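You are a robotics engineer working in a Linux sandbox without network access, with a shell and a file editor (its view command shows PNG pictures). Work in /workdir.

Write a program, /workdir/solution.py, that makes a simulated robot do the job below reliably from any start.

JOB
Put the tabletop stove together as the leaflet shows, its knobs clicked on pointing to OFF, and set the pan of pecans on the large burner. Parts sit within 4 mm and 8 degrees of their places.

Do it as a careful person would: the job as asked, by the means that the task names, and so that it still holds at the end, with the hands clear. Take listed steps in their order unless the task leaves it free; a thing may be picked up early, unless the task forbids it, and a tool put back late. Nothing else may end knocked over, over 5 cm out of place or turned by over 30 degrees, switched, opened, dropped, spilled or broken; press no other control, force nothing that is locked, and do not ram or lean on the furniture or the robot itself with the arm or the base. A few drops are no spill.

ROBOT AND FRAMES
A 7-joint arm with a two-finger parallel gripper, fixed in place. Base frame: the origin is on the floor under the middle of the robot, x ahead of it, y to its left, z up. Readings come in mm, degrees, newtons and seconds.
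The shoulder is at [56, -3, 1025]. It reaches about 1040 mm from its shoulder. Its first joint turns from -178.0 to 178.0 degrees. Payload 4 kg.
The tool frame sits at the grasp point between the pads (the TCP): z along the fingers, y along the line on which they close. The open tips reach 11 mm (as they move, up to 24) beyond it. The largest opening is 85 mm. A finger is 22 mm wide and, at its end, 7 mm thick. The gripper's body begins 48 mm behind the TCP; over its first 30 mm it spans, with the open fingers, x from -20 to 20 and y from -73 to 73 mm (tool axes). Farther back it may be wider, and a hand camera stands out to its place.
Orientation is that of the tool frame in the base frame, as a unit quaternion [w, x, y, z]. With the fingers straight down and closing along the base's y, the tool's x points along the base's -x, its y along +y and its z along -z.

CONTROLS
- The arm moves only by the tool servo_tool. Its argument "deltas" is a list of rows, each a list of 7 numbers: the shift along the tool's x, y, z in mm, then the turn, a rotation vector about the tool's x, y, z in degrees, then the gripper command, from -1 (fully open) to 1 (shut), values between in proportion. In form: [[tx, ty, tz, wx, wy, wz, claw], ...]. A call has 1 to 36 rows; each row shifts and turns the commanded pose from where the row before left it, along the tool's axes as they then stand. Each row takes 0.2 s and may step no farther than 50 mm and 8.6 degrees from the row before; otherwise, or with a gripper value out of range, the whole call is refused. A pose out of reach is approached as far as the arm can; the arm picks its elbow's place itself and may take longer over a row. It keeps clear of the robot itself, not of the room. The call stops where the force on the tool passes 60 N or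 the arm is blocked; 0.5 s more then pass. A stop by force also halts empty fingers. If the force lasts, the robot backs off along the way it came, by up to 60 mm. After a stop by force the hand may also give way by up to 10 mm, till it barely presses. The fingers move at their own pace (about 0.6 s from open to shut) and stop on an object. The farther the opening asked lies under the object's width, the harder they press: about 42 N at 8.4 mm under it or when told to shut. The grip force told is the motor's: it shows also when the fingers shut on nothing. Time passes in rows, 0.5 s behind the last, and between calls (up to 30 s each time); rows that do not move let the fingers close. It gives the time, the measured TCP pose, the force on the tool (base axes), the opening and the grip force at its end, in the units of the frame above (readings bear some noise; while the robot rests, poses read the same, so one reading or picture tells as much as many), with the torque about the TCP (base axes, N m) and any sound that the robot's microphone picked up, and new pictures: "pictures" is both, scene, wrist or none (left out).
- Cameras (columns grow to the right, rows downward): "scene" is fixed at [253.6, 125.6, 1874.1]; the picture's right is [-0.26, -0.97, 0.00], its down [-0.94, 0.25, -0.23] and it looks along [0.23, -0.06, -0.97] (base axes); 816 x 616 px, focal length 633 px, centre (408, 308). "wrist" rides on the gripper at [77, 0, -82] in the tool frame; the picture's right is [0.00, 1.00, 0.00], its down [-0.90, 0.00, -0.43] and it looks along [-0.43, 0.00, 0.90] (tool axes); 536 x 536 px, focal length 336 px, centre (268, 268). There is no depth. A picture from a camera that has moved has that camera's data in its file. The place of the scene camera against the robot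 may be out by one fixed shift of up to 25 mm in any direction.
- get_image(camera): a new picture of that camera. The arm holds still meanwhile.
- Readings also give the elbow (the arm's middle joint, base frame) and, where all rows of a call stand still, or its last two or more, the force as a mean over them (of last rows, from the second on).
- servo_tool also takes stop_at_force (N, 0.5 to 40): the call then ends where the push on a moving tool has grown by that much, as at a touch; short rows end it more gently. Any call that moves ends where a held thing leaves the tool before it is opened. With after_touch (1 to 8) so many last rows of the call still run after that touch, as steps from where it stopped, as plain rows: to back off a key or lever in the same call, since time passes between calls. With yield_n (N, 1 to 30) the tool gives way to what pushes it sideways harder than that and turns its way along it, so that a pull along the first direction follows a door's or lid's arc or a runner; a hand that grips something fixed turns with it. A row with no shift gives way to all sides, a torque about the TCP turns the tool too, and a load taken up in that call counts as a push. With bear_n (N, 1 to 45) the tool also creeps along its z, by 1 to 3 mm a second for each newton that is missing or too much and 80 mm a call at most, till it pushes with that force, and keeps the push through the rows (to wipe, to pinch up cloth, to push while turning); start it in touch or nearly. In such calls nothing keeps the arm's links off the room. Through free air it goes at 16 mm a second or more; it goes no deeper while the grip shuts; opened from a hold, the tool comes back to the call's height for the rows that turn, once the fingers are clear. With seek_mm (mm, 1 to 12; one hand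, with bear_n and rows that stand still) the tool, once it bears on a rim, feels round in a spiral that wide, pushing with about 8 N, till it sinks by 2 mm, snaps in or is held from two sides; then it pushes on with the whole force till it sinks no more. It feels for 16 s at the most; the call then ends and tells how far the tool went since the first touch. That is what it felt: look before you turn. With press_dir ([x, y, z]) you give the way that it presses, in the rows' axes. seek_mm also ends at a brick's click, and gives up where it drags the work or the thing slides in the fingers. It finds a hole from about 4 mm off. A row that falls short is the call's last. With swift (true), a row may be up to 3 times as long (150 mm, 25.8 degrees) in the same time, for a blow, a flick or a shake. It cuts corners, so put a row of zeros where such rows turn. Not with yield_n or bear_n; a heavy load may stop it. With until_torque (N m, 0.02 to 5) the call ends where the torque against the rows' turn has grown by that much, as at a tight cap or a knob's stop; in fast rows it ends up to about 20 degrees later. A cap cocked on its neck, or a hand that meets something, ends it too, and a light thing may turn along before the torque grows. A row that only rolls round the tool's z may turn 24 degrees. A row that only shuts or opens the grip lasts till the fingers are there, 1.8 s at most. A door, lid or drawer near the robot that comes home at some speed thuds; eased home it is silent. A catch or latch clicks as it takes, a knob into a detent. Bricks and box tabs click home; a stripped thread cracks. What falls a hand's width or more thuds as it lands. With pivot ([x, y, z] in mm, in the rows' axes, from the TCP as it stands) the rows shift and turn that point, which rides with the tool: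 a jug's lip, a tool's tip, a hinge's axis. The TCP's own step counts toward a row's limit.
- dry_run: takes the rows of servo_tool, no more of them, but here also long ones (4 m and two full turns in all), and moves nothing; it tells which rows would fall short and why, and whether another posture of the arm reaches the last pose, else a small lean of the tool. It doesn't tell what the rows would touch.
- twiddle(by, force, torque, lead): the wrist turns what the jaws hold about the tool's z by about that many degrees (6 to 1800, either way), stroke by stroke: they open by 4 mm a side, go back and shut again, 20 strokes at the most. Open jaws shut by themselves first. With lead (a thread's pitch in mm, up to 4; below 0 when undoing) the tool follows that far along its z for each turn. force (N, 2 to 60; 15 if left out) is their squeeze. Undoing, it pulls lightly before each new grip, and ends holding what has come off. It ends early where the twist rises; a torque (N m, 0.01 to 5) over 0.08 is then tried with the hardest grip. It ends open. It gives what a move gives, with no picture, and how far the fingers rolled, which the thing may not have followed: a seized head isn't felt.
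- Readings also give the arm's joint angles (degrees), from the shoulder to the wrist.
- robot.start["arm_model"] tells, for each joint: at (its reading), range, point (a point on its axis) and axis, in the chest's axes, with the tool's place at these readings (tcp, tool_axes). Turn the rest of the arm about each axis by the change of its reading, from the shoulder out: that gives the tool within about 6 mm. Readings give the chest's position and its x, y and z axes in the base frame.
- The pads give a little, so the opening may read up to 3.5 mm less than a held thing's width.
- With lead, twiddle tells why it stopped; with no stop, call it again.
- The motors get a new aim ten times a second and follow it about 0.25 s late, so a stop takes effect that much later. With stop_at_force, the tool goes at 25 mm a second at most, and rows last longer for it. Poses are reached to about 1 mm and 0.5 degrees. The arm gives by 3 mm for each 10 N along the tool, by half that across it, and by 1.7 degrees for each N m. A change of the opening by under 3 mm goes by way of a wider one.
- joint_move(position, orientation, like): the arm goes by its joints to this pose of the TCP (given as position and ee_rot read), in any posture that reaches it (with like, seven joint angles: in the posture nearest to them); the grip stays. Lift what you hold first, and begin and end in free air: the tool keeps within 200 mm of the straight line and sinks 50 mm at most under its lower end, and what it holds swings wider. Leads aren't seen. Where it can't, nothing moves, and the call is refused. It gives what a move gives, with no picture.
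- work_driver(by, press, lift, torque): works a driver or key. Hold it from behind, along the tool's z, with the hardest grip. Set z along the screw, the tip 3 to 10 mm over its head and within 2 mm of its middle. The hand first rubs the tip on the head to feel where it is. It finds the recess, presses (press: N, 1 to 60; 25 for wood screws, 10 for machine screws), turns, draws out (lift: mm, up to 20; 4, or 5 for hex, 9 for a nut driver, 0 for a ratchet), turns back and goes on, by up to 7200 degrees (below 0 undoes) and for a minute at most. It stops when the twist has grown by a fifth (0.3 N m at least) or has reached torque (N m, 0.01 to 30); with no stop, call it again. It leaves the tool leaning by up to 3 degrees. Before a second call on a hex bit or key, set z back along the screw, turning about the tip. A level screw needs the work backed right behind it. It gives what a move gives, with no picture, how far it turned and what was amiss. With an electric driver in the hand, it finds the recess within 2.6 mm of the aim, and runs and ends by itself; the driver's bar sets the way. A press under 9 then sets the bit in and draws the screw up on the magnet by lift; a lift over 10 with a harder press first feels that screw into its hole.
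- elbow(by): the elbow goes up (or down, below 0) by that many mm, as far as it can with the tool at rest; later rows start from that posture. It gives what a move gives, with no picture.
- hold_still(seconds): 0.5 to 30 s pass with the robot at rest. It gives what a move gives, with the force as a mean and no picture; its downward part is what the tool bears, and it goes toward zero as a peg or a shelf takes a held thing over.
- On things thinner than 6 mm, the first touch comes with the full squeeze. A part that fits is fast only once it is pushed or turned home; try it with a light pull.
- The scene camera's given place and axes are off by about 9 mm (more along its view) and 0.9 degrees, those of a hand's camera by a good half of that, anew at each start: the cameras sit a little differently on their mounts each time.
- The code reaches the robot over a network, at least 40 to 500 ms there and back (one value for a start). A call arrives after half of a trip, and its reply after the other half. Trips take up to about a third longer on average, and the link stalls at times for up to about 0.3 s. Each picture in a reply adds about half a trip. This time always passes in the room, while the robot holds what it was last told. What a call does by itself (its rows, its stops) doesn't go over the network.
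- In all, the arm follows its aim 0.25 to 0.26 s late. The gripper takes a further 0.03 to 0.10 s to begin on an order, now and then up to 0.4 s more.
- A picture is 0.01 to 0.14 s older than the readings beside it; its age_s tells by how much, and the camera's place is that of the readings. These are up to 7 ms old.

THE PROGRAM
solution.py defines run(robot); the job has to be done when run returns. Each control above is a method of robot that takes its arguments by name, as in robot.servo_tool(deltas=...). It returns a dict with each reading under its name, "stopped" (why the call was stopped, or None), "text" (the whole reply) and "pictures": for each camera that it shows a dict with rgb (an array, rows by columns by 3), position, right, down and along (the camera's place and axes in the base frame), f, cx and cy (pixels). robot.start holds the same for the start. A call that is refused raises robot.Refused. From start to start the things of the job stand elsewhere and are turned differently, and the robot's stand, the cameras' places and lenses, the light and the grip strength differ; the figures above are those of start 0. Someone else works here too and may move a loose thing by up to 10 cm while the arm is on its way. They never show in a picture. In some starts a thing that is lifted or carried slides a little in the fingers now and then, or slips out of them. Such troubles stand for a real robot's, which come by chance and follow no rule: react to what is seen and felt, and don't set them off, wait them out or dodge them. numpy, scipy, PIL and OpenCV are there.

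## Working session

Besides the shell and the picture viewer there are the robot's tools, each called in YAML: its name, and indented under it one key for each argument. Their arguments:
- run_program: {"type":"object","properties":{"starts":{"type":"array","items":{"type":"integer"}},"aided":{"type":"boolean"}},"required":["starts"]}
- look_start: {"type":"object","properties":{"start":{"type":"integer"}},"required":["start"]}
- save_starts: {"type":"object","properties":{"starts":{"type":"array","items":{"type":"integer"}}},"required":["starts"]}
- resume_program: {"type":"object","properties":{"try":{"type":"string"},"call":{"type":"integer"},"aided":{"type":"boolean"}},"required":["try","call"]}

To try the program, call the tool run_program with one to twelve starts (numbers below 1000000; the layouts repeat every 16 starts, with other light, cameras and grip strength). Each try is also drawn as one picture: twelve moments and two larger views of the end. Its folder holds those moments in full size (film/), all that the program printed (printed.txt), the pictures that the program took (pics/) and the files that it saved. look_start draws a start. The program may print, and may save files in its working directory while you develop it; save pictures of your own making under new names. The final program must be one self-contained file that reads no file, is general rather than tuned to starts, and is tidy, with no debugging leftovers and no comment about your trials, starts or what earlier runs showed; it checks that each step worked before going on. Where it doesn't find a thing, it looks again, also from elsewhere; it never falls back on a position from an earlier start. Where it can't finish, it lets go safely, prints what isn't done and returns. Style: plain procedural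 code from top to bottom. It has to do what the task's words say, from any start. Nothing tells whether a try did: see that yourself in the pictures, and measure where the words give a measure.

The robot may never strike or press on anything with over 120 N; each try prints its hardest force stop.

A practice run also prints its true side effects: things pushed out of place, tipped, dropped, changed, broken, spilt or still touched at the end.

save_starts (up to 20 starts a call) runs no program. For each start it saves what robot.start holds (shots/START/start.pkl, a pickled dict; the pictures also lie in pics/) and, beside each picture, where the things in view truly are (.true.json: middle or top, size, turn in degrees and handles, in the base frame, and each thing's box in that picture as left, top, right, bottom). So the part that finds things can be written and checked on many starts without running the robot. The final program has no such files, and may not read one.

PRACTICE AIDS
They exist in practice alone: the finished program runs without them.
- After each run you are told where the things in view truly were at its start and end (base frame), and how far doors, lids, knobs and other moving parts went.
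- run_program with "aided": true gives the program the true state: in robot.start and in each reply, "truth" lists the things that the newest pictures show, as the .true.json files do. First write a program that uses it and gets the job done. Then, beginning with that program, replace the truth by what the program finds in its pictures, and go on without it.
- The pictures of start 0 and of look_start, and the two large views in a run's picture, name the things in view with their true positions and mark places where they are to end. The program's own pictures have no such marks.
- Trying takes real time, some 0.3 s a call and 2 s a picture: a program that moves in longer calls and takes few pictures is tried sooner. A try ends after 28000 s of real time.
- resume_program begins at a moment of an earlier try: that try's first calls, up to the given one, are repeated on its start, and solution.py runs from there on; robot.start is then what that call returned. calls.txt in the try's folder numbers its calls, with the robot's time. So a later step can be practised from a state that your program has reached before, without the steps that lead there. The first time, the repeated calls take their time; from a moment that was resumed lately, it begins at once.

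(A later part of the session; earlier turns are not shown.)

```bash
cd /workdir && ls && wc -l src/*.py && cat build.sh && cat src/a_shapes.py
```

```text
__pycache__
bench.py
build.sh
lib0.py
mkheld.py
mkmark.py
mkset.py
mos.py
odd.py
pics
runs
shots
show.py
solution.py
src
src_bak1
start0
t1.py
t10.py
t11.py
t12.py
t13.py
t14.py
t2.py
t3.py
t4.py
t5.py
t6.py
t7.py
t8.py
t9.py
t_b2.py
t_b3.py
t_bad.py
t_blur.py
t_cal.py
t_dim.py
t_held.py
t_mark.py
t_mv.py
t_pan.py
t_pan2.py
t_res.py
t_rim.py
t_score.py
tlib.py
vis0.py
w
  291 src/a_shapes.py
  211 src/b_see.py
  167 src/c_find.py
  262 src/d_move.py
  383 src/e_job.py
   67 src/z_dev.py
 1381 total
#!/bin/bash
# usage: build.sh [final]
cd /workdir
cat src/[a-y]_*.py > w/prog.py
if [ "$1" = final ]; then cp w/prog.py solution.py; else cat w/prog.py src/z_dev.py > solution.py; fi
python3 -m py_compile solution.py && wc -l w/prog.py
"""Puts the tabletop stove together and sets the pan of pecans on the large burner.

All seeing is done with the hand camera. It is first calibrated on the stove; the parts are
then found by colour and outline and located by fitting their edges. Lengths are in mm and
angles in degrees. A pose is a 4x4 matrix in the base frame unless it says otherwise.
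"""
from contextlib import suppress
from types import SimpleNamespace

import cv2
import numpy as np
from scipy.optimize import least_squares
from scipy.spatial import cKDTree
from scipy.spatial.transform import Rotation


class Stuck(Exception):
    """The job cannot be carried on."""


class Mishap(Exception):
    """A step went wrong and is to be begun again."""


# ---------------------------------------------------------------- poses

def pose(at=(0, 0, 0), yaw=0.0):
    c, s = np.cos(np.radians(yaw)), np.sin(np.radians(yaw))
    return np.array([[c, -s, 0, at[0]], [s, c, 0, at[1]], [0, 0, 1, at[2]], [0, 0, 0, 1.0]])


def twist(shift=(0, 0, 0), turn=(0, 0, 0)):
    result = pose(shift)
    result[:3, :3] = cv2.Rodrigues(np.radians(np.array(turn, float)))[0]
    return result


def raised(place, height):
    return pose((0, 0, height)) @ place


def apply(place, points):
    return np.asarray(points, float) @ place[:3, :3].T + place[:3, 3]


def inverse(place):
    return np.linalg.inv(place)


def heading(place):
    return np.degrees(np.arctan2(place[1, 0], place[0, 0]))


def lean(place):
    return np.degrees(np.arccos(np.clip(place[2, 2], -1, 1)))


def apart(one, other):
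    return np.linalg.norm(one[:2, 3] - other[:2, 3])


def wrap(angle, period=360.0):
    return (angle + period / 2) % period - period / 2


def ray(angle):
    angle = np.radians(angle)
    return np.stack([np.cos(angle), np.sin(angle), 0 * angle], -1)


def unit(vectors):
    return vectors / (np.linalg.norm(vectors, axis=-1, keepdims=True) + 1e-12)


UP = np.array([0.0, 0.0, 1.0])
DOWNWARD = np.diag([1.0, -1.0, -1.0, 1.0])


def hand_pose(at, yaw, pitch=0.0, roll=0.0):
    """Fingers down, the camera on the side of yaw; pitch tips the fingers toward that side."""
    return pose(at, yaw) @ DOWNWARD @ twist(turn=(roll, 0, 0)) @ twist(turn=(0, pitch, 0))


# ---------------------------------------------------------------- shapes
# A solid is an upright box with rounded corners: (x, y, half x, half y, radius, foot, top).
# An edge is a row of: point, direction, the normals of its two faces, whether it also shows
# as a crease, and whether the thing is darker (1) than what lies beyond it.

def drum(radius, foot, top, x=0.0, y=0.0):
    return (x, y, 0, 0, radius, foot, top)


def block(x0, x1, y0, y1, foot, top):
    return ((x0 + x1) / 2, (y0 + y1) / 2, abs(x1 - x0) / 2, abs(y1 - y0) / 2, 0, foot, top)


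def edge_rows(points, along, face, other_face, crease, dark):
    columns = [np.broadcast_to(v, points.shape) for v in (points, along, face, other_face)]
    return np.hstack(columns + [np.tile([crease, dark], (len(points), 1))]).astype(float)


def turned_edges(profile, creases=(), dark=0, count=72, at=(0, 0, 0)):
    """Edges of a round body; its (radius, height) profile runs up the outside, then inward."""
    out = ray(np.arange(count) * 360.0 / count)
    steps = unit(np.diff(np.array(profile, float), axis=0))
    faces = [out * dz - UP * dr for dr, dz in steps]
    return np.vstack([edge_rows(at + out * r + UP * z, np.cross(UP, out), faces[i], faces[i + 1],
                                i + 1 in creases, dark)
                      for i, (r, z) in enumerate(profile[1:-1])])


def bar_edges(start, end, corners, count, dark=1):
    """Long edges of a bar whose section has these (sideways, upward) corners, anticlockwise."""
    start, end, corners = np.array(start, float), np.array(end, float), np.array(corners, float)
    along = unit(end - start)
    side = unit(np.cross(UP, along))
    up = np.cross(along, side)
    steps = unit(np.roll(corners, -1, axis=0) - corners)
    faces = [side * dv - up * du for du, dv in steps]
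    return np.vstack([edge_rows(np.linspace(start, end, count) + side * u + up * v, along,
                                faces[i - 1], faces[i], False, dark)
                      for i, (u, v) in enumerate(corners)])


def moved_edges(edges, place):
    result = edges.copy()
    result[:, :12] = (edges[:, :12].reshape(-1, 3) @ place[:3, :3].T).reshape(-1, 12)
    result[:, :3] += place[:3, 3]
    return result


def shape(name, solids, edges, **more):
    return SimpleNamespace(name=name, solids=np.array(solids, float), edges=edges, **more)


# A part's frame lies under its middle, x toward its notch, pointer or handle. Further fields:
# colour, radius, level: how it looks from above, and at what height;
# width, tips: where the fingers take it; period: the turn after which it is the same (0: any);
# seat: its foot above the stove's top; entry: how far above that it may first touch.

def base_shape(size, r):
    flange = turned_edges([(0, 8), (r + 12, 8), (r + 12, 11), (0, 11)], [2])[72:]
    collar = turned_edges([(r, 11), (r, 26), (r - 7.5, 26), (r - 9, 24.5)], [1, 2])
    return shape(size + " burner base", [drum(11, 0, 8), drum(r + 12, 8, 11), drum(r, 11, 26)],
                 np.vstack([flange, collar]), family="base", colour="grey", radius=r + 12,
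                 level=11, width=2 * r, tips=13, period=360, seat=0, entry=20)


def ring_shape(size, r):
    edges = turned_edges([(0, 5.5), (r - 0.2, 5.5), (r, 17.8), (r - 7.5, 18), (r - 9, 16.5)], [2, 3])
    return shape(size + " flame ring", [drum(r - 10, 0, 6), drum(r, 6, 18)], edges,
                 family="ring", colour="gold", radius=r, level=15, width=2 * r, tips=7,
                 period=0, seat=20, entry=6)


def cap_shape(size, r):
    edges = turned_edges([(0, 6.4), (r, 6.4), (r, 13.4), (0, 15)], [2], dark=1)
    return shape(size + " burner cap", [drum(r - 11, 0, 6), drum(r, 6, 14)], edges,
                 family="cap", colour="grey", radius=r, level=11, width=2 * r, tips=5,
                 period=0, seat=32, entry=6)


def knob_shape():
    profile = [(0, 0), (18.75, 0), (18.55, 17), (17.1, 22.8), (15.55, 24), (0, 24)]
    return shape("knob", [drum(19, 0, 17), drum(15.5, 17, 24)],
                 turned_edges(profile, [4], dark=1), family="knob", colour="grey", radius=19,
                 level=13, width=38, tips=5, period=360, seat=3, entry=15)


def grate_shape():
    bar = [(-4.7, -5), (4.7, -5), (4.7, 5), (-4.7, 5)]
    prong = [(-3.8, -3.7), (3.8, -3.7), (3.8, 3.7), (-3.8, 3.7)]
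    side = np.vstack([bar_edges((74.1, -64, 36), (74.1, -10, 36), bar, 12),
                      bar_edges((74.1, 10, 36), (74.1, 64, 36), bar, 12),
                      bar_edges((33, 0, 53.2), (66, 0, 53.2), prong, 10)])
    solids = []
    for s in (1, -1):
        solids += [block(69 * s, 79 * s, -79, 79, 31, 41), block(-79, 79, 69 * s, 79 * s, 31, 41),
                   block(30 * s, 79 * s, -4, 4, 49, 58), block(-4, 4, 30 * s, 79 * s, 49, 58),
                   drum(4, 0, 31, 74 * s, 74), drum(4, 0, 31, 74 * s, -74)]
    edges = np.vstack([moved_edges(side, pose(yaw=a)) for a in (0, 90, 180, 270)])
    return shape("grate", solids, edges, family="grate", colour="grey", radius=105, level=37,
                 width=49, tips=47.5, period=90, seat=0, entry=5)


def pan_shape():
    bowl = np.vstack([turned_edges([(0, 0), (64.7, 0), (70.8, 59.2)], count=60),
                      turned_edges([(69.9, 60.9), (64.9, 57.9), (59, 4)], [1], count=120)])
    handle = bar_edges((95, 0, 60), (180, 0, 72.5), 8.6 * ray(np.arange(0, 360, 15))[:, :2], 16, 0)
    solids = [drum(64.5, 0, 30), drum(68, 30, 60), block(70, 130, -9, 9, 48, 73),
              block(130, 187, -9, 9, 56, 82)]
    return shape("pan", solids, np.vstack([bowl, handle]), family="pan", colour="dim", radius=70,
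                 level=60, width=5, tips=37, period=360, seat=58, entry=18)


# The stove's frame lies in the middle of its top, x away from the knobs, y toward LARGE.
STOVE_HEIGHT = 66.0
BURNER_X, STEM_X = 40.0, -97.0
SIDE_Y = {"large": 100.0, "small": -100.0}
PIN_OFFSET = {"large": 36.0, "small": 29.0}
HANDLE_HEADING = 60.0


def stove_shape():
    rim = [edge_rows(np.linspace(-1, 1, 40)[:, None] * length * ray(a + 90) + reach * ray(a),
                     ray(a + 90), ray(a), UP, True, 0)
           for a, reach, length in ((0, 139, 190), (90, 199, 130), (180, 139, 190), (270, 199, 130))]
    marks, solids = [], [block(-140, 140, -200, 200, -STOVE_HEIGHT, 0)]
    for size, y in SIDE_Y.items():
        for dx, dy in ((74, 74), (74, -74), (-74, 74), (-74, -74)):
            marks.append(turned_edges([(0, 0), (10.3, 0), (10.3, 4.8), (0, 4.8)],
                                      dark=1, count=32, at=(BURNER_X + dx, y + dy, 0)))
            solids.append(drum(10.3, 0, 4.8, BURNER_X + dx, y + dy))
        marks.append(turned_edges([(0, 0), (9.9, 0), (9.9, 2.9), (0, 2.9)], dark=1, count=32,
                                  at=(STEM_X, y, 0)))
        solids += [drum(20, 0, 8, BURNER_X, y), drum(2.5, 0, 28, BURNER_X - PIN_OFFSET[size], y),
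                   drum(3, 0, 18, STEM_X, y)]
    return shape("stove", solids, np.vstack(marks), family="stove", rim=np.vstack(rim),
                 colour="grey", radius=250, level=0)


def leaflet_shape():
    """The frame lies in the middle of its front foot; the sheet leans back along x."""
    solids = [block(20 * i, 200, -212, 212, 0, min(38 * (i + 1), 267)) for i in range(7)]
    return shape("leaflet", solids, None, family="leaflet", colour="pale", radius=225, level=10)


STOVE, LEAFLET, GRATE, KNOB, PAN = (stove_shape(), leaflet_shape(), grate_shape(), knob_shape(),
                                    pan_shape())
STEPS = [(base_shape("large", 29), "large"), (base_shape("small", 22), "small"),
         (ring_shape("large", 29), "large"), (ring_shape("small", 22), "small"),
         (cap_shape("large", 30), "large"), (cap_shape("small", 23), "small"),
         (GRATE, "large"), (GRATE, "small"), (KNOB, "large"), (KNOB, "small"), (PAN, "large")]


def tip_reach(opening):
    """How far the fingertips stand beyond the TCP."""
    return np.interp(opening, [0, 17, 30, 42, 55, 68, 85], [24, 24.2, 23.5, 22.2, 19.9, 16.4, 11])


def finger_solids(opening):
    tip, solids = tip_reach(opening), [block(-22, 22, -66, 66, -80, -48)]
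    for s in (1, -1):
        y = s * opening / 2
        solids += [block(-11, 11, y, y + 7.5 * s, tip - 12, tip),
                   block(-11, 11, y, y + 13 * s, tip - 38, tip - 12),
                   block(-14, 14, y + 2 * s, y + 24 * s, tip - 45, tip - 33),
                   block(-20, 20, y + 2 * s, y + 33 * s, tip - 80, tip - 42)]
    return np.array(solids)


WRIST_SOLIDS = np.array([drum(40, -140, -75), drum(47, -330, -140),
                         block(60, 104, -17, 17, -120, -68), block(-62, -37, -20, 20, -140, -86),
                         block(38, 82, -48, 48, -168, -128)])


def side_gap(points, solids):
    """Distance of each point from each solid as seen from above; below zero inside."""
    over = np.abs(points[..., :2] - solids[:, :2]) - solids[:, 2:4]
    outside = np.linalg.norm(np.maximum(over, 0), axis=-1)
    return outside + np.minimum(over.max(-1), 0) - solids[:, 4]


def skin(solids, spacing):
    """Points on the sides of solids."""
    points = []
    for x, y, hx, hy, radius, foot, top in solids:
        if radius:
            loop = radius * ray(np.linspace(0, 360, int(6.3 * radius / spacing) + 5))
        else:
            corners = np.array([(hx, hy, 0), (-hx, hy, 0), (-hx, -hy, 0), (hx, -hy, 0)])
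            loop = np.vstack([np.linspace(a, b, int(np.linalg.norm(a - b) / spacing) + 2)[1:]
                              for a, b in zip(corners, np.roll(corners, -1, axis=0))])
        points += [loop + (x, y, z) for z in np.linspace(foot, top, int((top - foot) / 30) + 2)]
    return np.vstack(points)


def hidden(points, eye, solids, place, margin):
    """Which of the points the solids, grown by the margin, hide from the eye."""
    back = inverse(place)
    points, eye = apply(back, points), apply(back, eye)
    sight = eye - points
    rise = np.where(np.abs(sight[:, 2:]) < 1e-6, 1e-6, sight[:, 2:])
    ends = [(level - points[:, 2:]) / rise for level in (solids[:, 5] - margin, solids[:, 6] + margin)]
    first, last = np.maximum(np.minimum(*ends), 0), np.minimum(np.maximum(*ends), 1)
    covered = np.zeros(first.shape, bool)
    for share in np.linspace(0, 1, 6):
        step = first + share * (last - first)
        covered |= side_gap(points[:, None] + step[..., None] * sight[:, None], solids) < margin
    return (covered & (last > first)).any(1)
```

```bash
cd /workdir && cat src/b_see.py
```

```text
# ---------------------------------------------------------------- pictures

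def ramp(value, low, high):
    return np.clip((value - low) / (high - low), 0, 1).astype(np.float32)


def camera_pose(picture):
    place = pose(picture["position"])
    axes = np.array([picture["right"], picture["down"], picture["along"]], float).T
    place[:3, :3] = Rotation.from_matrix(axes).as_matrix()
    return place


def smooth(image, sigma):
    return cv2.GaussianBlur(image, (0, 0), sigma)


def sharpened(rgb):
    """Undoes the blur of the lens, judged by how much smoothing flattens the steepest edges."""
    fine, coarse = (np.hypot(*np.gradient(smooth(rgb.mean(2), sigma))) for sigma in (0.7, 2.0))
    crest = (fine > np.percentile(fine, 98)) & (fine > 0.85 * cv2.dilate(fine, np.ones((3, 3))))
    ratio = max(np.median(fine[crest] / coarse[crest]), 1.3) ** 2
    blur = np.sqrt(max((4.2 - 0.7 * ratio) / (ratio - 1), 0.01))
    light = guess = ((rgb + 1) / 256) ** 2.2
    for _ in range(14):
        guess = guess * smooth(light / smooth(guess, blur), blur)
    return 256 * np.minimum(guess, 1) ** (1 / 2.2) - 1


def make_view(job, picture):
    """A picture with its camera, its colour classes and the part that the fingers leave free."""
    given = camera_pose(picture)
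    rgb = smooth(sharpened(np.asarray(picture["rgb"], np.float32)), 0.7)
    view = SimpleNamespace(given=given, camera=given @ job.mount, f=picture["f"], rgb=rgb,
                           centre=np.array([picture["cx"], picture["cy"]]) - 0.5)
    red, green, blue = np.log(rgb + 8).transpose(2, 0, 1)
    warmth, yellow, light = red - blue, 2 * green - red - blue, rgb.mean(2)
    wood = (warmth > 0.33) & (yellow < 0.15) & (rgb[..., 0] > 60)
    if wood.mean() > 0.25 or job.wood_warmth is None:
        job.wood_warmth = np.median(warmth[wood]) if wood.any() else 0.5
    wood_light = np.median(light[wood]) if wood.mean() > 0.02 else np.median(light)
    cool = ramp(warmth / job.wood_warmth, 0.85, 0.5)
    grey = cool * ramp(yellow, 0.35, 0.2)
    view.colours = {"grey": grey, "pale": grey * ramp(light / wood_light, 0.6, 0.9),
                    "dim": ramp(light / wood_light, 0.9, 0.6),
                    "gold": np.maximum(ramp(yellow, 0.15, 0.45) * ramp(warmth, 0.1, 0.3),
                                       cool * ramp(light / wood_light, 1.1, 1.35))}

    height, width = light.shape
    grid = np.stack(np.meshgrid(np.arange(1.5, width, 4), np.arange(1.5, height, 4)), -1)
    far = np.dstack([(grid - view.centre) / view.f, np.ones(grid.shape[:2])]) * 160
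    covered = hidden(apply(view.camera, far.reshape(-1, 3)), view.camera[:3, 3],
                     finger_solids(job.opening), job.hand, 1.5 if job.calibrated else 8)
    view.free = cv2.resize((~covered).reshape(grid.shape[:2]).astype(np.float32), (width, height))
    view.free[[0, 1, 2, -3, -2, -1]] = view.free[:, [0, 1, 2, -3, -2, -1]] = 0
    return view


def project(view, points):
    local = (points - view.camera[:3, 3]) @ view.camera[:3, :3]
    return local[..., :2] / np.maximum(local[..., 2:], 1.0) * view.f + view.centre


def sample(image, pixels):
    flat = np.clip(pixels, -9, 9999).astype(np.float32).reshape(-1, 2)
    values = cv2.remap(image, np.resize(flat, (len(flat) // 256 + 1, 256, 2)), None, cv2.INTER_LINEAR)
    values = values.reshape((-1,) + image.shape[2:])[:len(flat)]
    return values.reshape(pixels.shape[:-1] + image.shape[2:])


def in_sight(view, points, things, own=None):
    """Which points are in the picture and hidden neither by the fingers nor by things."""
    seen = sample(view.free, project(view, points)) > 0.9
    for thing in things:
        if thing.pose is not None and seen.any():
            index = np.flatnonzero(seen)
            margin = 1.5
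            if thing is own or thing.shape is STOVE:
                margin = -5 if thing.shape is PAN else -0.7
            seen[index] = ~hidden(points[index], view.camera[:3, 3], thing.shape.solids,
                                  thing.pose, margin)
    return seen


def visible_edges(view, thing, things, edges=None):
    """The thing's edge points that should show: in its own frame, with direction, outward
    normal and, on an outline, whether the thing is the darker side. A crease that runs close
    by an outline is left out."""
    edges = thing.shape.edges if edges is None else edges
    sight = apply(inverse(thing.pose), view.camera[:3, 3]) - edges[:, :3]
    front = [(edges[:, i:i + 3] * sight).sum(1) > 0 for i in (6, 9)]
    outline = front[0] != front[1]
    keep = outline | (front[0] & (edges[:, 12] > 0))
    if keep.any():
        others = [other for other in things if other is not thing]
        keep[keep] = in_sight(view, apply(thing.pose, edges[keep, :3]), others + [thing], thing)
    pixels = project(view, apply(thing.pose, edges[:, :3]))
    if (keep & outline).any():
        keep &= outline | (cKDTree(pixels[keep & outline]).query(pixels)[0] > 3)
    edges, outline = edges[keep], outline[keep]
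    return edges[:, :3], edges[:, 3:6], edges[:, 6:9] + edges[:, 9:12], edges[:, 13] * outline


def edge_normals(view, place, points, along, outward):
    pixels = project(view, apply(place, points))
    across = unit(project(view, apply(place, points + 0.01 * along)) - pixels)[:, ::-1] * (1, -1)
    out = project(view, apply(place, points + 0.01 * outward)) - pixels
    return pixels, across * np.sign((out * across).sum(1, keepdims=True))


def find_edges(view, pixels, across, dark, reach):
    """How far across each edge point the picture's edge lies, and whether there is one."""
    steps = np.arange(-reach - 1, reach + 1.01, 0.5)
    line = pixels[:, None] + across[:, None] * steps[:, None]
    aside = across[:, None, ::-1] * (1, -1)
    profile = sum(sample(view.rgb, line + k * aside) for k in (-1, 0, 1)) / 3
    change = profile[:, 2:] - profile[:, :-2]
    strength = np.sqrt((change ** 2).mean(2)) * (dark[:, None] * change[..., 0] >= 0)
    steps = steps[1:-1]
    best = np.argmax((strength * np.exp(-0.35 * (steps / reach) ** 2))[:, 1:-1], 1) + 1
    before, peak, after = (strength[np.arange(len(best)), best + k] for k in (-1, 0, 1))
    fine = np.clip(0.5 * (before - after) / np.minimum(before - 2 * peak + after, -1e-6), -1, 1)
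    return steps[best] + 0.5 * fine, (peak >= before) & (peak >= after) & (peak > 2.0)


def fit_edges(view, thing, things, slack, reaches, edges=None, frame=None):
    """Moves the thing until its edges lie on those of the picture; gives the share that do.

    slack: the likely error along and about the axes of the frame, which is given in the
    thing's own. reaches: how many pixels far edges are looked for in each round."""
    stiffness, total, share = np.diag(1 / np.square(slack, dtype=float)), np.zeros(6), 0.0
    frame = pose(UP * thing.shape.level) if frame is None else frame
    for reach in reaches:
        points, along, outward, dark = visible_edges(view, thing, things, edges)
        if len(points) < 20:
            return 0.0
        pixels, across = edge_normals(view, thing.pose, points, along, outward)
        offsets, found = find_edges(view, pixels, across, dark, reach)
        relative = inverse(view.camera) @ thing.pose
        local = apply(relative, points)
        scale = view.f / local[:, 2]
        slant = (across * local[:, :2]).sum(1) / local[:, 2]
        push = np.column_stack([across, -slant]) * scale[:, None] @ (relative @ frame)[:3, :3]
        turn = np.radians(np.cross(apply(inverse(frame), points), push))
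        slopes, step = np.hstack([push, turn]), np.zeros(6)
        for width in np.geomspace(reach / 2, max(0.35, reach / 8), 6):
            weight = found / (1 + ((offsets - slopes @ step) / width) ** 2)
            step = np.linalg.solve(slopes.T @ (slopes * weight[:, None]) + stiffness,
                                   slopes.T @ (weight * offsets) - stiffness @ total)
        total += step
        thing.pose = thing.pose @ frame @ twist(step[:3], step[3:]) @ inverse(frame)
        share = np.mean(found & (np.abs(offsets - slopes @ step) < np.maximum(0.7, 0.45 * scale)))
    return share


def best_pose(view, thing, things, places):
    """Of these poses, the one at which the thing's edges meet the most contrast."""
    points, along, outward, dark = visible_edges(view, thing, things)
    if len(points) < 12:
        return thing.pose
    across = edge_normals(view, thing.pose, points, along, outward)[1]
    places = np.array(places)
    pixels = project(view, points @ places[:, :3, :3].transpose(0, 2, 1) + places[:, None, :3, 3])
    aside = across[:, ::-1] * (1, -1)
    over, beside = (sample(view.rgb, pixels + 1.2 * v) - sample(view.rgb, pixels - 1.2 * v)
                    for v in (across, aside))
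    strength = np.abs(over).mean(2) * (dark * over[..., 0] >= 0) - np.abs(beside).mean(2)
    return places[np.tanh(np.maximum(strength, 0) / 20).mean(1).argmax()]


def pointer_slant(view, knob):
    """The angle between the knob's x axis and the white line on its top."""
    x, y = np.arange(3.5, 13.6, 0.5), np.arange(-4, 4.1, 0.2)
    top = np.dstack(np.meshgrid(x, y, [24.0], indexing="ij"))
    blue = sample(view.rgb, project(view, apply(knob.pose, top)))[..., 2]
    weight = np.maximum(blue - (blue.max(1) + np.maximum(blue[:, 0], blue[:, -1]))[:, None] / 2, 1e-6)
    return np.clip(np.degrees(np.polyfit(x, weight @ y / weight.sum(1), 1)[0]), -8, 8)


def turn_to_mark(view, thing, things):
    """Turns a base, knob or pan about its axis to its notch, pointer or handle, if that shows."""
    family, radius = thing.shape.family, thing.shape.radius
    if family == "base":
        image, mark, flank = -view.rgb[..., 2], (-3, -1.5, 0, 1.5, 3), (-7, -5.2, 5.2, 7)
        line = np.linspace((radius - 8, 0, 11), (radius - 2, 0, 11), 6)
    elif family == "knob":
        image, mark, flank = view.rgb[..., 2].copy(), (-1, 0, 1), (-4, -2.8, 2.8, 4)
        line = np.linspace((4, 0, 24), (14, 0, 24), 8)
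    else:
        image, mark, flank = 100 * view.colours["pale"], (-5, 0, 5), (-16, -13, 13, 16)
        line = np.linspace((95, 0, 60), (180, 0, 72.5), 12)
    strip = line[:, None] + np.outer(mark + flank, (0, 1, 0))
    points = np.array([apply(thing.pose @ pose(yaw=angle), strip) for angle in range(360)])
    covers = [other for other in things if other is not thing] + [thing] * (family == "base")
    seen = in_sight(view, points[:, :, len(mark) // 2].reshape(-1, 3), covers, thing).reshape(360, -1)
    enough = seen.sum(1) >= len(line) / 3
    weight = seen * enough[:, None] / np.maximum(seen.sum(1, keepdims=True), 1)
    values = (sample(image, project(view, points)) * weight[..., None]).sum(1)
    middle = values[:, :len(mark)].mean(1)
    sides = values[:, len(mark):].reshape(360, 2, 2).mean(2)
    best = np.argmax(middle - sides.max(1))
    near = best + np.arange(-12, 13)
    contrast = (middle - sides.mean(1))[near % 360]
    if middle[best] - sides[best].max() < 12 or not enough[near[4:-4] % 360].all():
        return False
    angle = np.average(near, weights=np.maximum(contrast - 0.5 * contrast[12], 0))
    thing.pose = thing.pose @ pose(yaw=angle)
    if family == "knob" and seen[best].all():
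        thing.pose = thing.pose @ pose(yaw=pointer_slant(view, thing))
    return True
```

```bash
cd /workdir && cat src/c_find.py src/d_move.py
```

```text
# ---------------------------------------------------------------- finding things

FIXED = 1e-3
FOUND_SHARE, KEPT_SHARE = 0.6, 0.45


def new_thing(form, place=None, side=None):
    """sure: the thing was at its pose when last looked for; done: it is in its place."""
    return SimpleNamespace(shape=form, pose=place, side=side, sure=False, done=False, score=0.0,
                           tries=0)


def others(job, thing=None):
    """All things that have been seen, but for this one."""
    return [other for other in [job.stove, job.leaflet] + job.parts
            if other is not thing and other.pose is not None]


def covers(job, thing=None):
    """The things that may hide this one."""
    return [other for other in others(job, thing) if other.sure]


def plan_view(view, form, level, things, cell):
    """The shape's colour laid out on a level plane: points, values and where these are known."""
    eye = view.camera[:3, 3]
    corners = np.array([(u, v, 1) for u in (-1, 1) for v in (-1, 1)]) * (*view.centre / view.f, 1)
    rays = corners @ view.camera[:3, :3].T
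    ground = eye[:2] + np.clip(rays[:, :2] * (eye[2] - level) / np.maximum(-rays[:, 2:], 0.05), -450, 450)
    x, y = np.meshgrid(*(np.arange(v.min(), v.max(), cell) for v in ground.T), indexing="ij")
    points = np.dstack([x, y, np.full(x.shape, level)])
    pixels, coarse = project(view, points), points[1::4, 1::4]
    clear = in_sight(view, coarse.reshape(-1, 3), things).reshape(coarse.shape[:2])
    known = (sample(view.free, pixels) * cv2.resize(clear.astype(np.float32), x.shape[::-1]) > 0.9)
    return points, sample(view.colours[form.colour], pixels) * known, known.astype(np.float32)


def patterns(form, yaw, cell):
    """Where, seen from above, a thing has its colour and where the table must show."""
    count = int((form.radius + 16) / cell)
    grid = np.mgrid[-count:count + 1, -count:count + 1, :1][..., 0].transpose(1, 2, 0) * cell
    x, y, _ = apply(pose(yaw=-yaw), grid).transpose(2, 0, 1)
    if form is STOVE:
        gap = np.maximum(abs(x) - 140, abs(y) - 200)
        return (gap < 0) & (gap > -25), (gap > 0) & (gap < 14)
    if form is LEAFLET:
        gap = np.maximum(-x, abs(y) - 212)
        return (gap < 0) & (x < 30), (gap > 0) & (gap < 20) & (x < 20)
    if form is GRATE:
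        gap = np.abs(np.maximum(abs(x), abs(y)) - 74)
        return gap < 4, (gap > 11) & (gap < 17)
    gap = np.hypot(x, y) - form.radius
    return (gap < -1) & (gap > -14), (gap > 3) & (gap < 10)


def pattern_mean(values, known, pattern):
    kernel = pattern.astype(np.float32) / np.float32(pattern.sum())
    cover, total = (cv2.filter2D(image, -1, kernel, borderType=cv2.BORDER_CONSTANT)
                    for image in (known, values))
    return np.where(cover > 0.45, total / np.maximum(cover, 0.45), np.nan)


def candidates(view, form, foot, yaws, things, count):
    """The places at this height where the picture's colours fit the shape best."""
    cell = max(2.0, form.radius / 50)
    points, values, known = plan_view(view, form, foot + form.level, things, cell)
    means = np.array([[pattern_mean(values, known, pattern) for pattern in patterns(form, yaw, cell)]
                      for yaw in yaws])
    scores = np.nan_to_num(means[:, 0] - means[:, 1])
    best, found = scores.max(0), []
    while len(found) < count and best.max() > 0.3:
        i, j = np.unravel_index(np.argmax(best), best.shape)
        found.append(new_thing(form, pose((*points[i, j, :2], foot), yaws[scores[:, i, j].argmax()])))
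        found[-1].score = best[i, j]
        best[np.linalg.norm(points - points[i, j], axis=2) < 40] = 0
    return found


def spot_stove(job, view, level):
    """The best sighting of the stove with its top near this level."""
    slack = (20, 20, FIXED if job.calibrated else 30, FIXED, FIXED, 5)
    sightings = [new_thing(STOVE)]
    for seen in candidates(view, STOVE, level, np.arange(0, 180, 6.0), [], 2):
        for turn in (0, 180):
            stove = new_thing(STOVE, seen.pose @ pose(yaw=turn))
            fit_edges(view, stove, [], slack, (16, 8), edges=STOVE.rim)
            stove.score = fit_edges(view, stove, [], slack, (4, 3, 2))
            sightings.append(stove)
    return max(sightings, key=lambda stove: stove.score)


def stove_near(view, place, things, slack):
    """The stove as the picture shows it, within some 25 mm of this pose."""
    seen, steps = new_thing(STOVE, place), np.arange(-26, 27, 2)
    seen.pose = best_pose(view, seen, things, [place @ pose((x, y, 0)) for x in steps for y in steps])
    fit_edges(view, seen, things, slack, (8, 5), np.vstack([STOVE.rim, STOVE.edges]))
    seen.score = fit_edges(view, seen, things, slack, (4, 3, 2, 1.5))
    return seen


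def spot_leaflet(job, view):
    """Keeps the best sighting of the leaflet, which stands about parallel to the stove."""
    yaws = wrap(heading(job.stove.pose), 180) + np.arange(-15, 16, 3.0)
    for seen in candidates(view, LEAFLET, job.table, yaws, [job.stove], 1):
        if seen.score > max(job.leaflet.score, 0.5) and apart(seen.pose, job.stove.pose) > 300:
            job.leaflet = seen


def shows(view, part, things):
    """Whether most of the part should be in the picture."""
    form = part.shape
    rim = min(form.radius, 74) * ray(np.arange(0, 360, 15)) + form.level * UP
    return in_sight(view, apply(part.pose, rim), things).mean() > 0.6


def measure(view, part, things):
    """Fits a part that stands level within a few mm of its pose; gives how well it fits."""
    steps = np.arange(-4, 4.1)
    part.pose = best_pose(view, part, things, [pose((x, y, 0)) @ part.pose for x in steps for y in steps])
    slack = [5, 5, FIXED, FIXED, FIXED, 5 if part.shape is GRATE else FIXED]
    share = fit_edges(view, part, things, slack, (3, 2, 1.5))
    if part.shape is PAN and turn_to_mark(view, part, things):
        share = fit_edges(view, part, things, slack[:5] + [5], (2, 1.5))
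    return share


def overlaps(part, thing):
    """Whether the two could not both be where they are said to be."""
    if thing.shape.family in ("stove", "leaflet"):
        middle = apply(inverse(thing.pose), part.pose[:3, 3])
        return side_gap(middle, thing.shape.solids).min() < 10
    small, large = sorted((part.shape.radius, thing.shape.radius))
    if large == GRATE.radius and small < PAN.radius:
        return False
    return apart(part.pose, thing.pose) < 0.6 * (small + large)


def scan(job, view):
    """Brings the places of the loose parts up to date with a picture."""
    loose = [part for part in job.parts if not part.done and part is not job.held]
    checked = [part for part in loose if part.sure and shows(view, part, covers(job, part))]
    for part in checked:
        seen = new_thing(part.shape, part.pose)
        part.sure = measure(view, seen, covers(job, part)) > KEPT_SHARE
        if part.sure:
            part.pose = seen.pose

    sightings, large = [], [t for t in covers(job) if t is job.stove or t is job.held]
    for form in {part.shape.name: part.shape for part in loose}.values():
        yaws = np.arange(0, 90, 6.0) if form is GRATE else [0]
        for seen in candidates(view, form, job.table, yaws, large, 8):
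            if not any(overlaps(seen, thing) for thing in covers(job)):
                seen.score = measure(view, seen, covers(job))
                sightings.append(seen)
    for seen in sorted(sightings, key=lambda seen: -seen.score):
        if seen.score < FOUND_SHARE or any(overlaps(seen, thing) for thing in covers(job)):
            continue
        ways = [(part, 500 if part.pose is None else apart(part.pose, seen.pose))
                for part in loose if part.shape is seen.shape]
        ways = [(part, way) for part, way in ways
                if not part.sure or (way < 130 and not any(part is other for other in checked))]
        if ways:
            part = min(ways, key=lambda pair: pair[1])[0]
            part.pose, part.sure = seen.pose, True
            checked.append(part)


# ---------------------------------------------------------------- moving the arm

WRIST_LENGTH = 309.0
WRIST_RANGE = np.array([280.0, 705.0])


def take_readings(job, reply):
    w, x, y, z = reply["ee_rot"]
    job.hand = pose(reply["position"])
    job.hand[:3, :3] = Rotation.from_quat([x, y, z, w]).as_matrix()
    job.opening = reply["opening"]
    job.heard += str(reply.get("heard") or "")
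    if job.held is not None:
        job.held.pose = job.hand @ inverse(job.grip)


def azimuth(job, point):
    return np.degrees(np.arctan2(point[1] - job.shoulder[1], point[0] - job.shoulder[0]))


def hand_angles(job, hand):
    """The hand's turn from the direction of the arm, its pitch and its roll."""
    yaw, roll, pitch = Rotation.from_matrix((hand @ DOWNWARD)[:3, :3]).as_euler("ZXY", degrees=True)
    return np.array([wrap(yaw - azimuth(job, hand[:3, 3])), -pitch, roll])


def wrist_offset(job, hand):
    return hand[:3, 3] - WRIST_LENGTH * hand[:3, 2] - job.shoulder


def between(job, start, end, shares):
    """Hand poses on a straight line; the hand turns the way that its last joint allows."""
    first, last = (np.concatenate([hand[:3, 3], hand_angles(job, hand)]) for hand in (start, end))
    values = first + np.outer(shares, last - first)
    return [hand_pose(v[:3], azimuth(job, v) + v[3], v[4], v[5]) for v in values]


def steps_of(path):
    steps = inverse(np.array(path[:-1])) @ np.array(path[1:])
    return np.hstack([steps[:, :3, 3], Rotation.from_matrix(steps[:, :3, :3]).as_rotvec(degrees=True)])


def follow(job, path, **options):
    """Leads the hand through these poses, one to a row; tells whether it was stopped."""
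    rows = [[*step, 1 - 2 * job.asked_opening / 85] for step in steps_of([job.aim] + path)]
    reply = job.robot.servo_tool(deltas=np.round(rows, 4).tolist(), **options)
    take_readings(job, reply)
    miss = steps_of([path[-1], job.hand])[0]
    if reply["stopped"] or np.abs(miss).max() > 8:
        job.aim = job.hand
    else:
        job.aim = path[-1] @ twist(0.3 * miss[:3], 0.3 * miss[3:])
    if job.held is not None and job.asked_opening == 0 and not gripping(job, job.held):
        part, job.held = job.held, None
        part.pose, part.sure = pose((*part.pose[:2, 3], job.table)), False
        raise Mishap(f"the {part.shape.name} has slipped out of the fingers")
    return reply["stopped"]


def gripping(job, part):
    width = part.shape.width
    return max(width - 6, width / 2) < job.opening < width + 5


def move(job, target, stride=40.0):
    """Moves through free air, starting and ending gently."""
    for count in range(2, 35, 2):
        path = between(job, job.aim, target, (1 - np.cos(np.linspace(0, np.pi, count + 1))) / 2)
        sizes = np.linalg.norm(steps_of(path).reshape(-1, 2, 3), axis=2).max(0)
        if sizes[0] <= min(stride, 1.2 * count + 4) and sizes[1] <= 8.4:
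            stopped = follow(job, path[1:] + [target])
            if stopped:
                raise Mishap(f"the arm was {stopped}")
            return
    move(job, between(job, job.aim, target, [0.5])[0], stride)
    move(job, target, stride)


def feel(job, target, force, stride):
    """Moves slowly toward a pose; tells whether something was touched on the way."""
    way = steps_of([job.aim, target])[0]
    count = int(np.clip(max(np.linalg.norm(way[:3]) / stride, np.linalg.norm(way[3:]) / 3), 1, 35)) + 1
    return follow(job, between(job, job.aim, target, np.arange(1, count + 1) / count),
                  stop_at_force=force)


def set_opening(job, opening):
    job.asked_opening = opening
    follow(job, [job.aim] * 3)


def hand_points(opening):
    """Points on the hand in its own frame, set a little low to be safe."""
    points = np.vstack([skin(finger_solids(opening), 6), skin(WRIST_SOLIDS, 15)])
    points[:, 2] += 3 + 0.1 * (tip_reach(opening) - points[:, 2])
    return points


def gaps_to(points, thing, margin):
    """For the points that are not well above the thing: their distances beside its solids,
    and their depths below the tops of these."""
    solids = thing.shape.solids
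    local = apply(inverse(thing.pose), points)
    low = local[local[:, 2] < solids[:, 6].max() + margin][:, None]
    return side_gap(low, solids), solids[:, 6] - low[..., 2]


def room(points, things):
    """How far the points stay beside everything that is as high as they are, and the
    nearest such thing."""
    least, nearest = 100.0, None
    for thing in things:
        gaps, depths = gaps_to(points, thing, 0)
        if gaps[depths > 0].min(initial=least) < least:
            least, nearest = gaps[depths > 0].min(), thing
    return least, nearest


def rise_needed(points, things, margin):
    """How far the points must rise to clear the things by the margin."""
    return max([0.0] + [(depths[gaps < margin] + margin).max(initial=0)
                        for gaps, depths in (gaps_to(points, thing, margin) for thing in things)])


def travel(job, target):
    """Takes the hand to a pose, rising over whatever lies between."""
    body, margin = hand_points(max(job.opening, job.asked_opening)), 20
    if job.held is not None:
        margin = 28
        body = np.vstack([body, apply(inverse(job.grip), skin(job.held.shape.solids, 10))])
    path = between(job, job.aim, target, np.linspace(0, 1, 40))
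    rises = [rise_needed(apply(hand, body), others(job, job.held), margin) for hand in path]
    height = max([hand[2, 3] + rise for hand, rise in zip(path, rises) if rise > 0], default=0)
    if job.held is not None:
        height = max(height, target[2, 3])
    stops = [raised(hand, max(height - hand[2, 3], 0)) for hand in (job.aim, target)] + [target]
    for stop in stops:
        if np.abs(steps_of([job.aim, stop])).max() > 2:
            move(job, stop, 45 if job.held is None else 30)


def viewpoint(job, eye, yaw, pitch):
    """The hand pose that brings the camera as near to the eye point as the arm reaches."""
    hand = hand_pose((0, 0, 0), yaw, pitch)
    hand[:3, 3] = eye - (hand @ job.lens)[:3, 3]
    wrist = wrist_offset(job, hand)
    limits = np.sqrt(np.maximum(WRIST_RANGE ** 2 - wrist[2] ** 2, 200 ** 2))
    span = np.hypot(*wrist[:2])
    hand[:2, 3] += wrist[:2] * (np.clip(span, *limits) / span - 1)
    return hand


def take_view(job):
    return make_view(job, job.robot.get_image(camera="wrist")["pictures"]["wrist"])


def look(job, eye, yaw=None, pitch=18.0):
    if job.held is None:
        job.asked_opening = 85
    travel(job, viewpoint(job, eye, azimuth(job, eye) if yaw is None else yaw, pitch))
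    return take_view(job)


# ---------------------------------------------------------------- choosing a grasp
# A grip is the pose of the hand in the frame of the part.

def wide_opening(form):
    return form.width + (26 if form is PAN else 16)


def grips_for(form):
    """Round parts are taken across, a grate by the ends of a prong, the pan by its wall."""
    if form is GRATE:
        holds = [(54.5 * ray(a), a + 90 * s, 0) for a in range(0, 360, 90) for s in (1, -1)]
    elif form is PAN:
        holds = [(66.5 * ray(a), a + 90 * s, 5.5 * s) for a in range(45, 316, 15) for s in (1, -1)]
    else:
        holds = [(np.zeros(3), a, 0) for a in range(0, 360, 10)]
    grips = []
    for pitch in (0, 10, -10, 20, -20, 30, 40):
        depth = 11 if form is PAN else 0
        height = form.tips + max(depth, 11 * abs(np.sin(np.radians(pitch))))
        grips += [hand_pose(point + UP * height, yaw, pitch, roll)
                  @ pose((0, 0, depth - tip_reach(form.width))) for point, yaw, roll in holds]
    return grips


def strain(job, hand):
    """How awkward a hand pose is for the arm; above 100 it may not be reached."""
    turn, pitch, _ = np.abs(hand_angles(job, hand))
    near, far = (np.linalg.norm(wrist_offset(job, raised(hand, rise))) for rise in (0, 100))
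    beyond = max(WRIST_RANGE[0] - near, far - WRIST_RANGE[1], turn - 150)
    return 0.03 * turn + 0.3 * pitch + 0.2 * max(beyond + 25, 0) + 10 * max(beyond, 0)


def hand_room(job, part, place, grip):
    """The room round the hand while it grasps or releases the part at this place."""
    things = [thing for thing in others(job, part)
              if not (thing.done and apart(thing.pose, place) < 10
                      and {thing.shape.family, part.shape.family} & {"ring", "cap"})]
    return room(apply(place @ grip, job.hand_points[part.shape.name]), things)


def crowding(gap):
    return max(20 - gap, 0) + 8 * max(5 - gap, 0)


def best_goal(job, part, grip, goals, limit):
    """Of the (pose, cost) goals, the cheapest with this grip if it stays under the limit."""
    best = None
    for goal, cost in goals:
        cost += strain(job, goal @ grip)
        if cost < limit:
            cost += crowding(hand_room(job, part, goal, grip)[0])
        if cost < limit:
            best, limit = goal, cost
    return best, limit


def plan_grasp(job, part, goals):
    """The grip and the goal that leave the most room for the least strain."""
    plan, least = None, np.inf
    options = [(strain(job, part.pose @ grip), grip) for grip in grips_for(part.shape)]
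    for cost, grip in sorted(options, key=lambda option: option[0]):
        if cost < least:
            cost += crowding(hand_room(job, part, part.pose, grip)[0])
        if cost < least:
            goal, more = best_goal(job, part, grip, goals, least - cost)
            if goal is not None:
                plan, least = (grip, goal), cost + more
    return plan


def seat_of(job, part):
    x = STEM_X if part.shape is KNOB else BURNER_X
    return job.stove.pose @ pose((x, SIDE_Y[part.side], part.shape.seat), 180 * (part.shape.family == "base"))


def goals_for(job, part):
    """The poses in which the part is in its place, each with a cost."""
    seat, period = seat_of(job, part), part.shape.period
    if part.shape is PAN:
        return [(seat @ pose(yaw=HANDLE_HEADING + off), 0.6 * abs(off)) for off in range(-90, 91, 15)]
    return [(seat @ pose(yaw=yaw), 0) for yaw in range(0, 360, period or 15)]


def free_spots(job, part):
    """Poses on the table, among the other things, where the part has room, each with a cost."""
    outline, spots = skin(part.shape.solids, 15), []
    things = others(job, part)
    table = cv2.convexHull(job.table_points[:, :2].astype(np.float32))
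    for x, y in np.mgrid[-400:401:40, -400:401:40].reshape(2, -1).T:
        for yaw in (0, 90, 180, 270):
            spot = pose((part.pose[0, 3] + x, part.pose[1, 3] + y, job.table), heading(part.pose) + yaw)
            points = apply(spot, outline)
            if all(cv2.pointPolygonTest(table, tuple(point[:2]), False) > 0 for point in points[::5]):
                gap = room(points * (1, 1, 0) + UP * job.table, things)[0]
                if gap > 10:
                    spots.append((spot, 0.03 * np.hypot(x, y) + max(45 - gap, 0)))
    return sorted(spots, key=lambda spot: spot[1])[:40]
```

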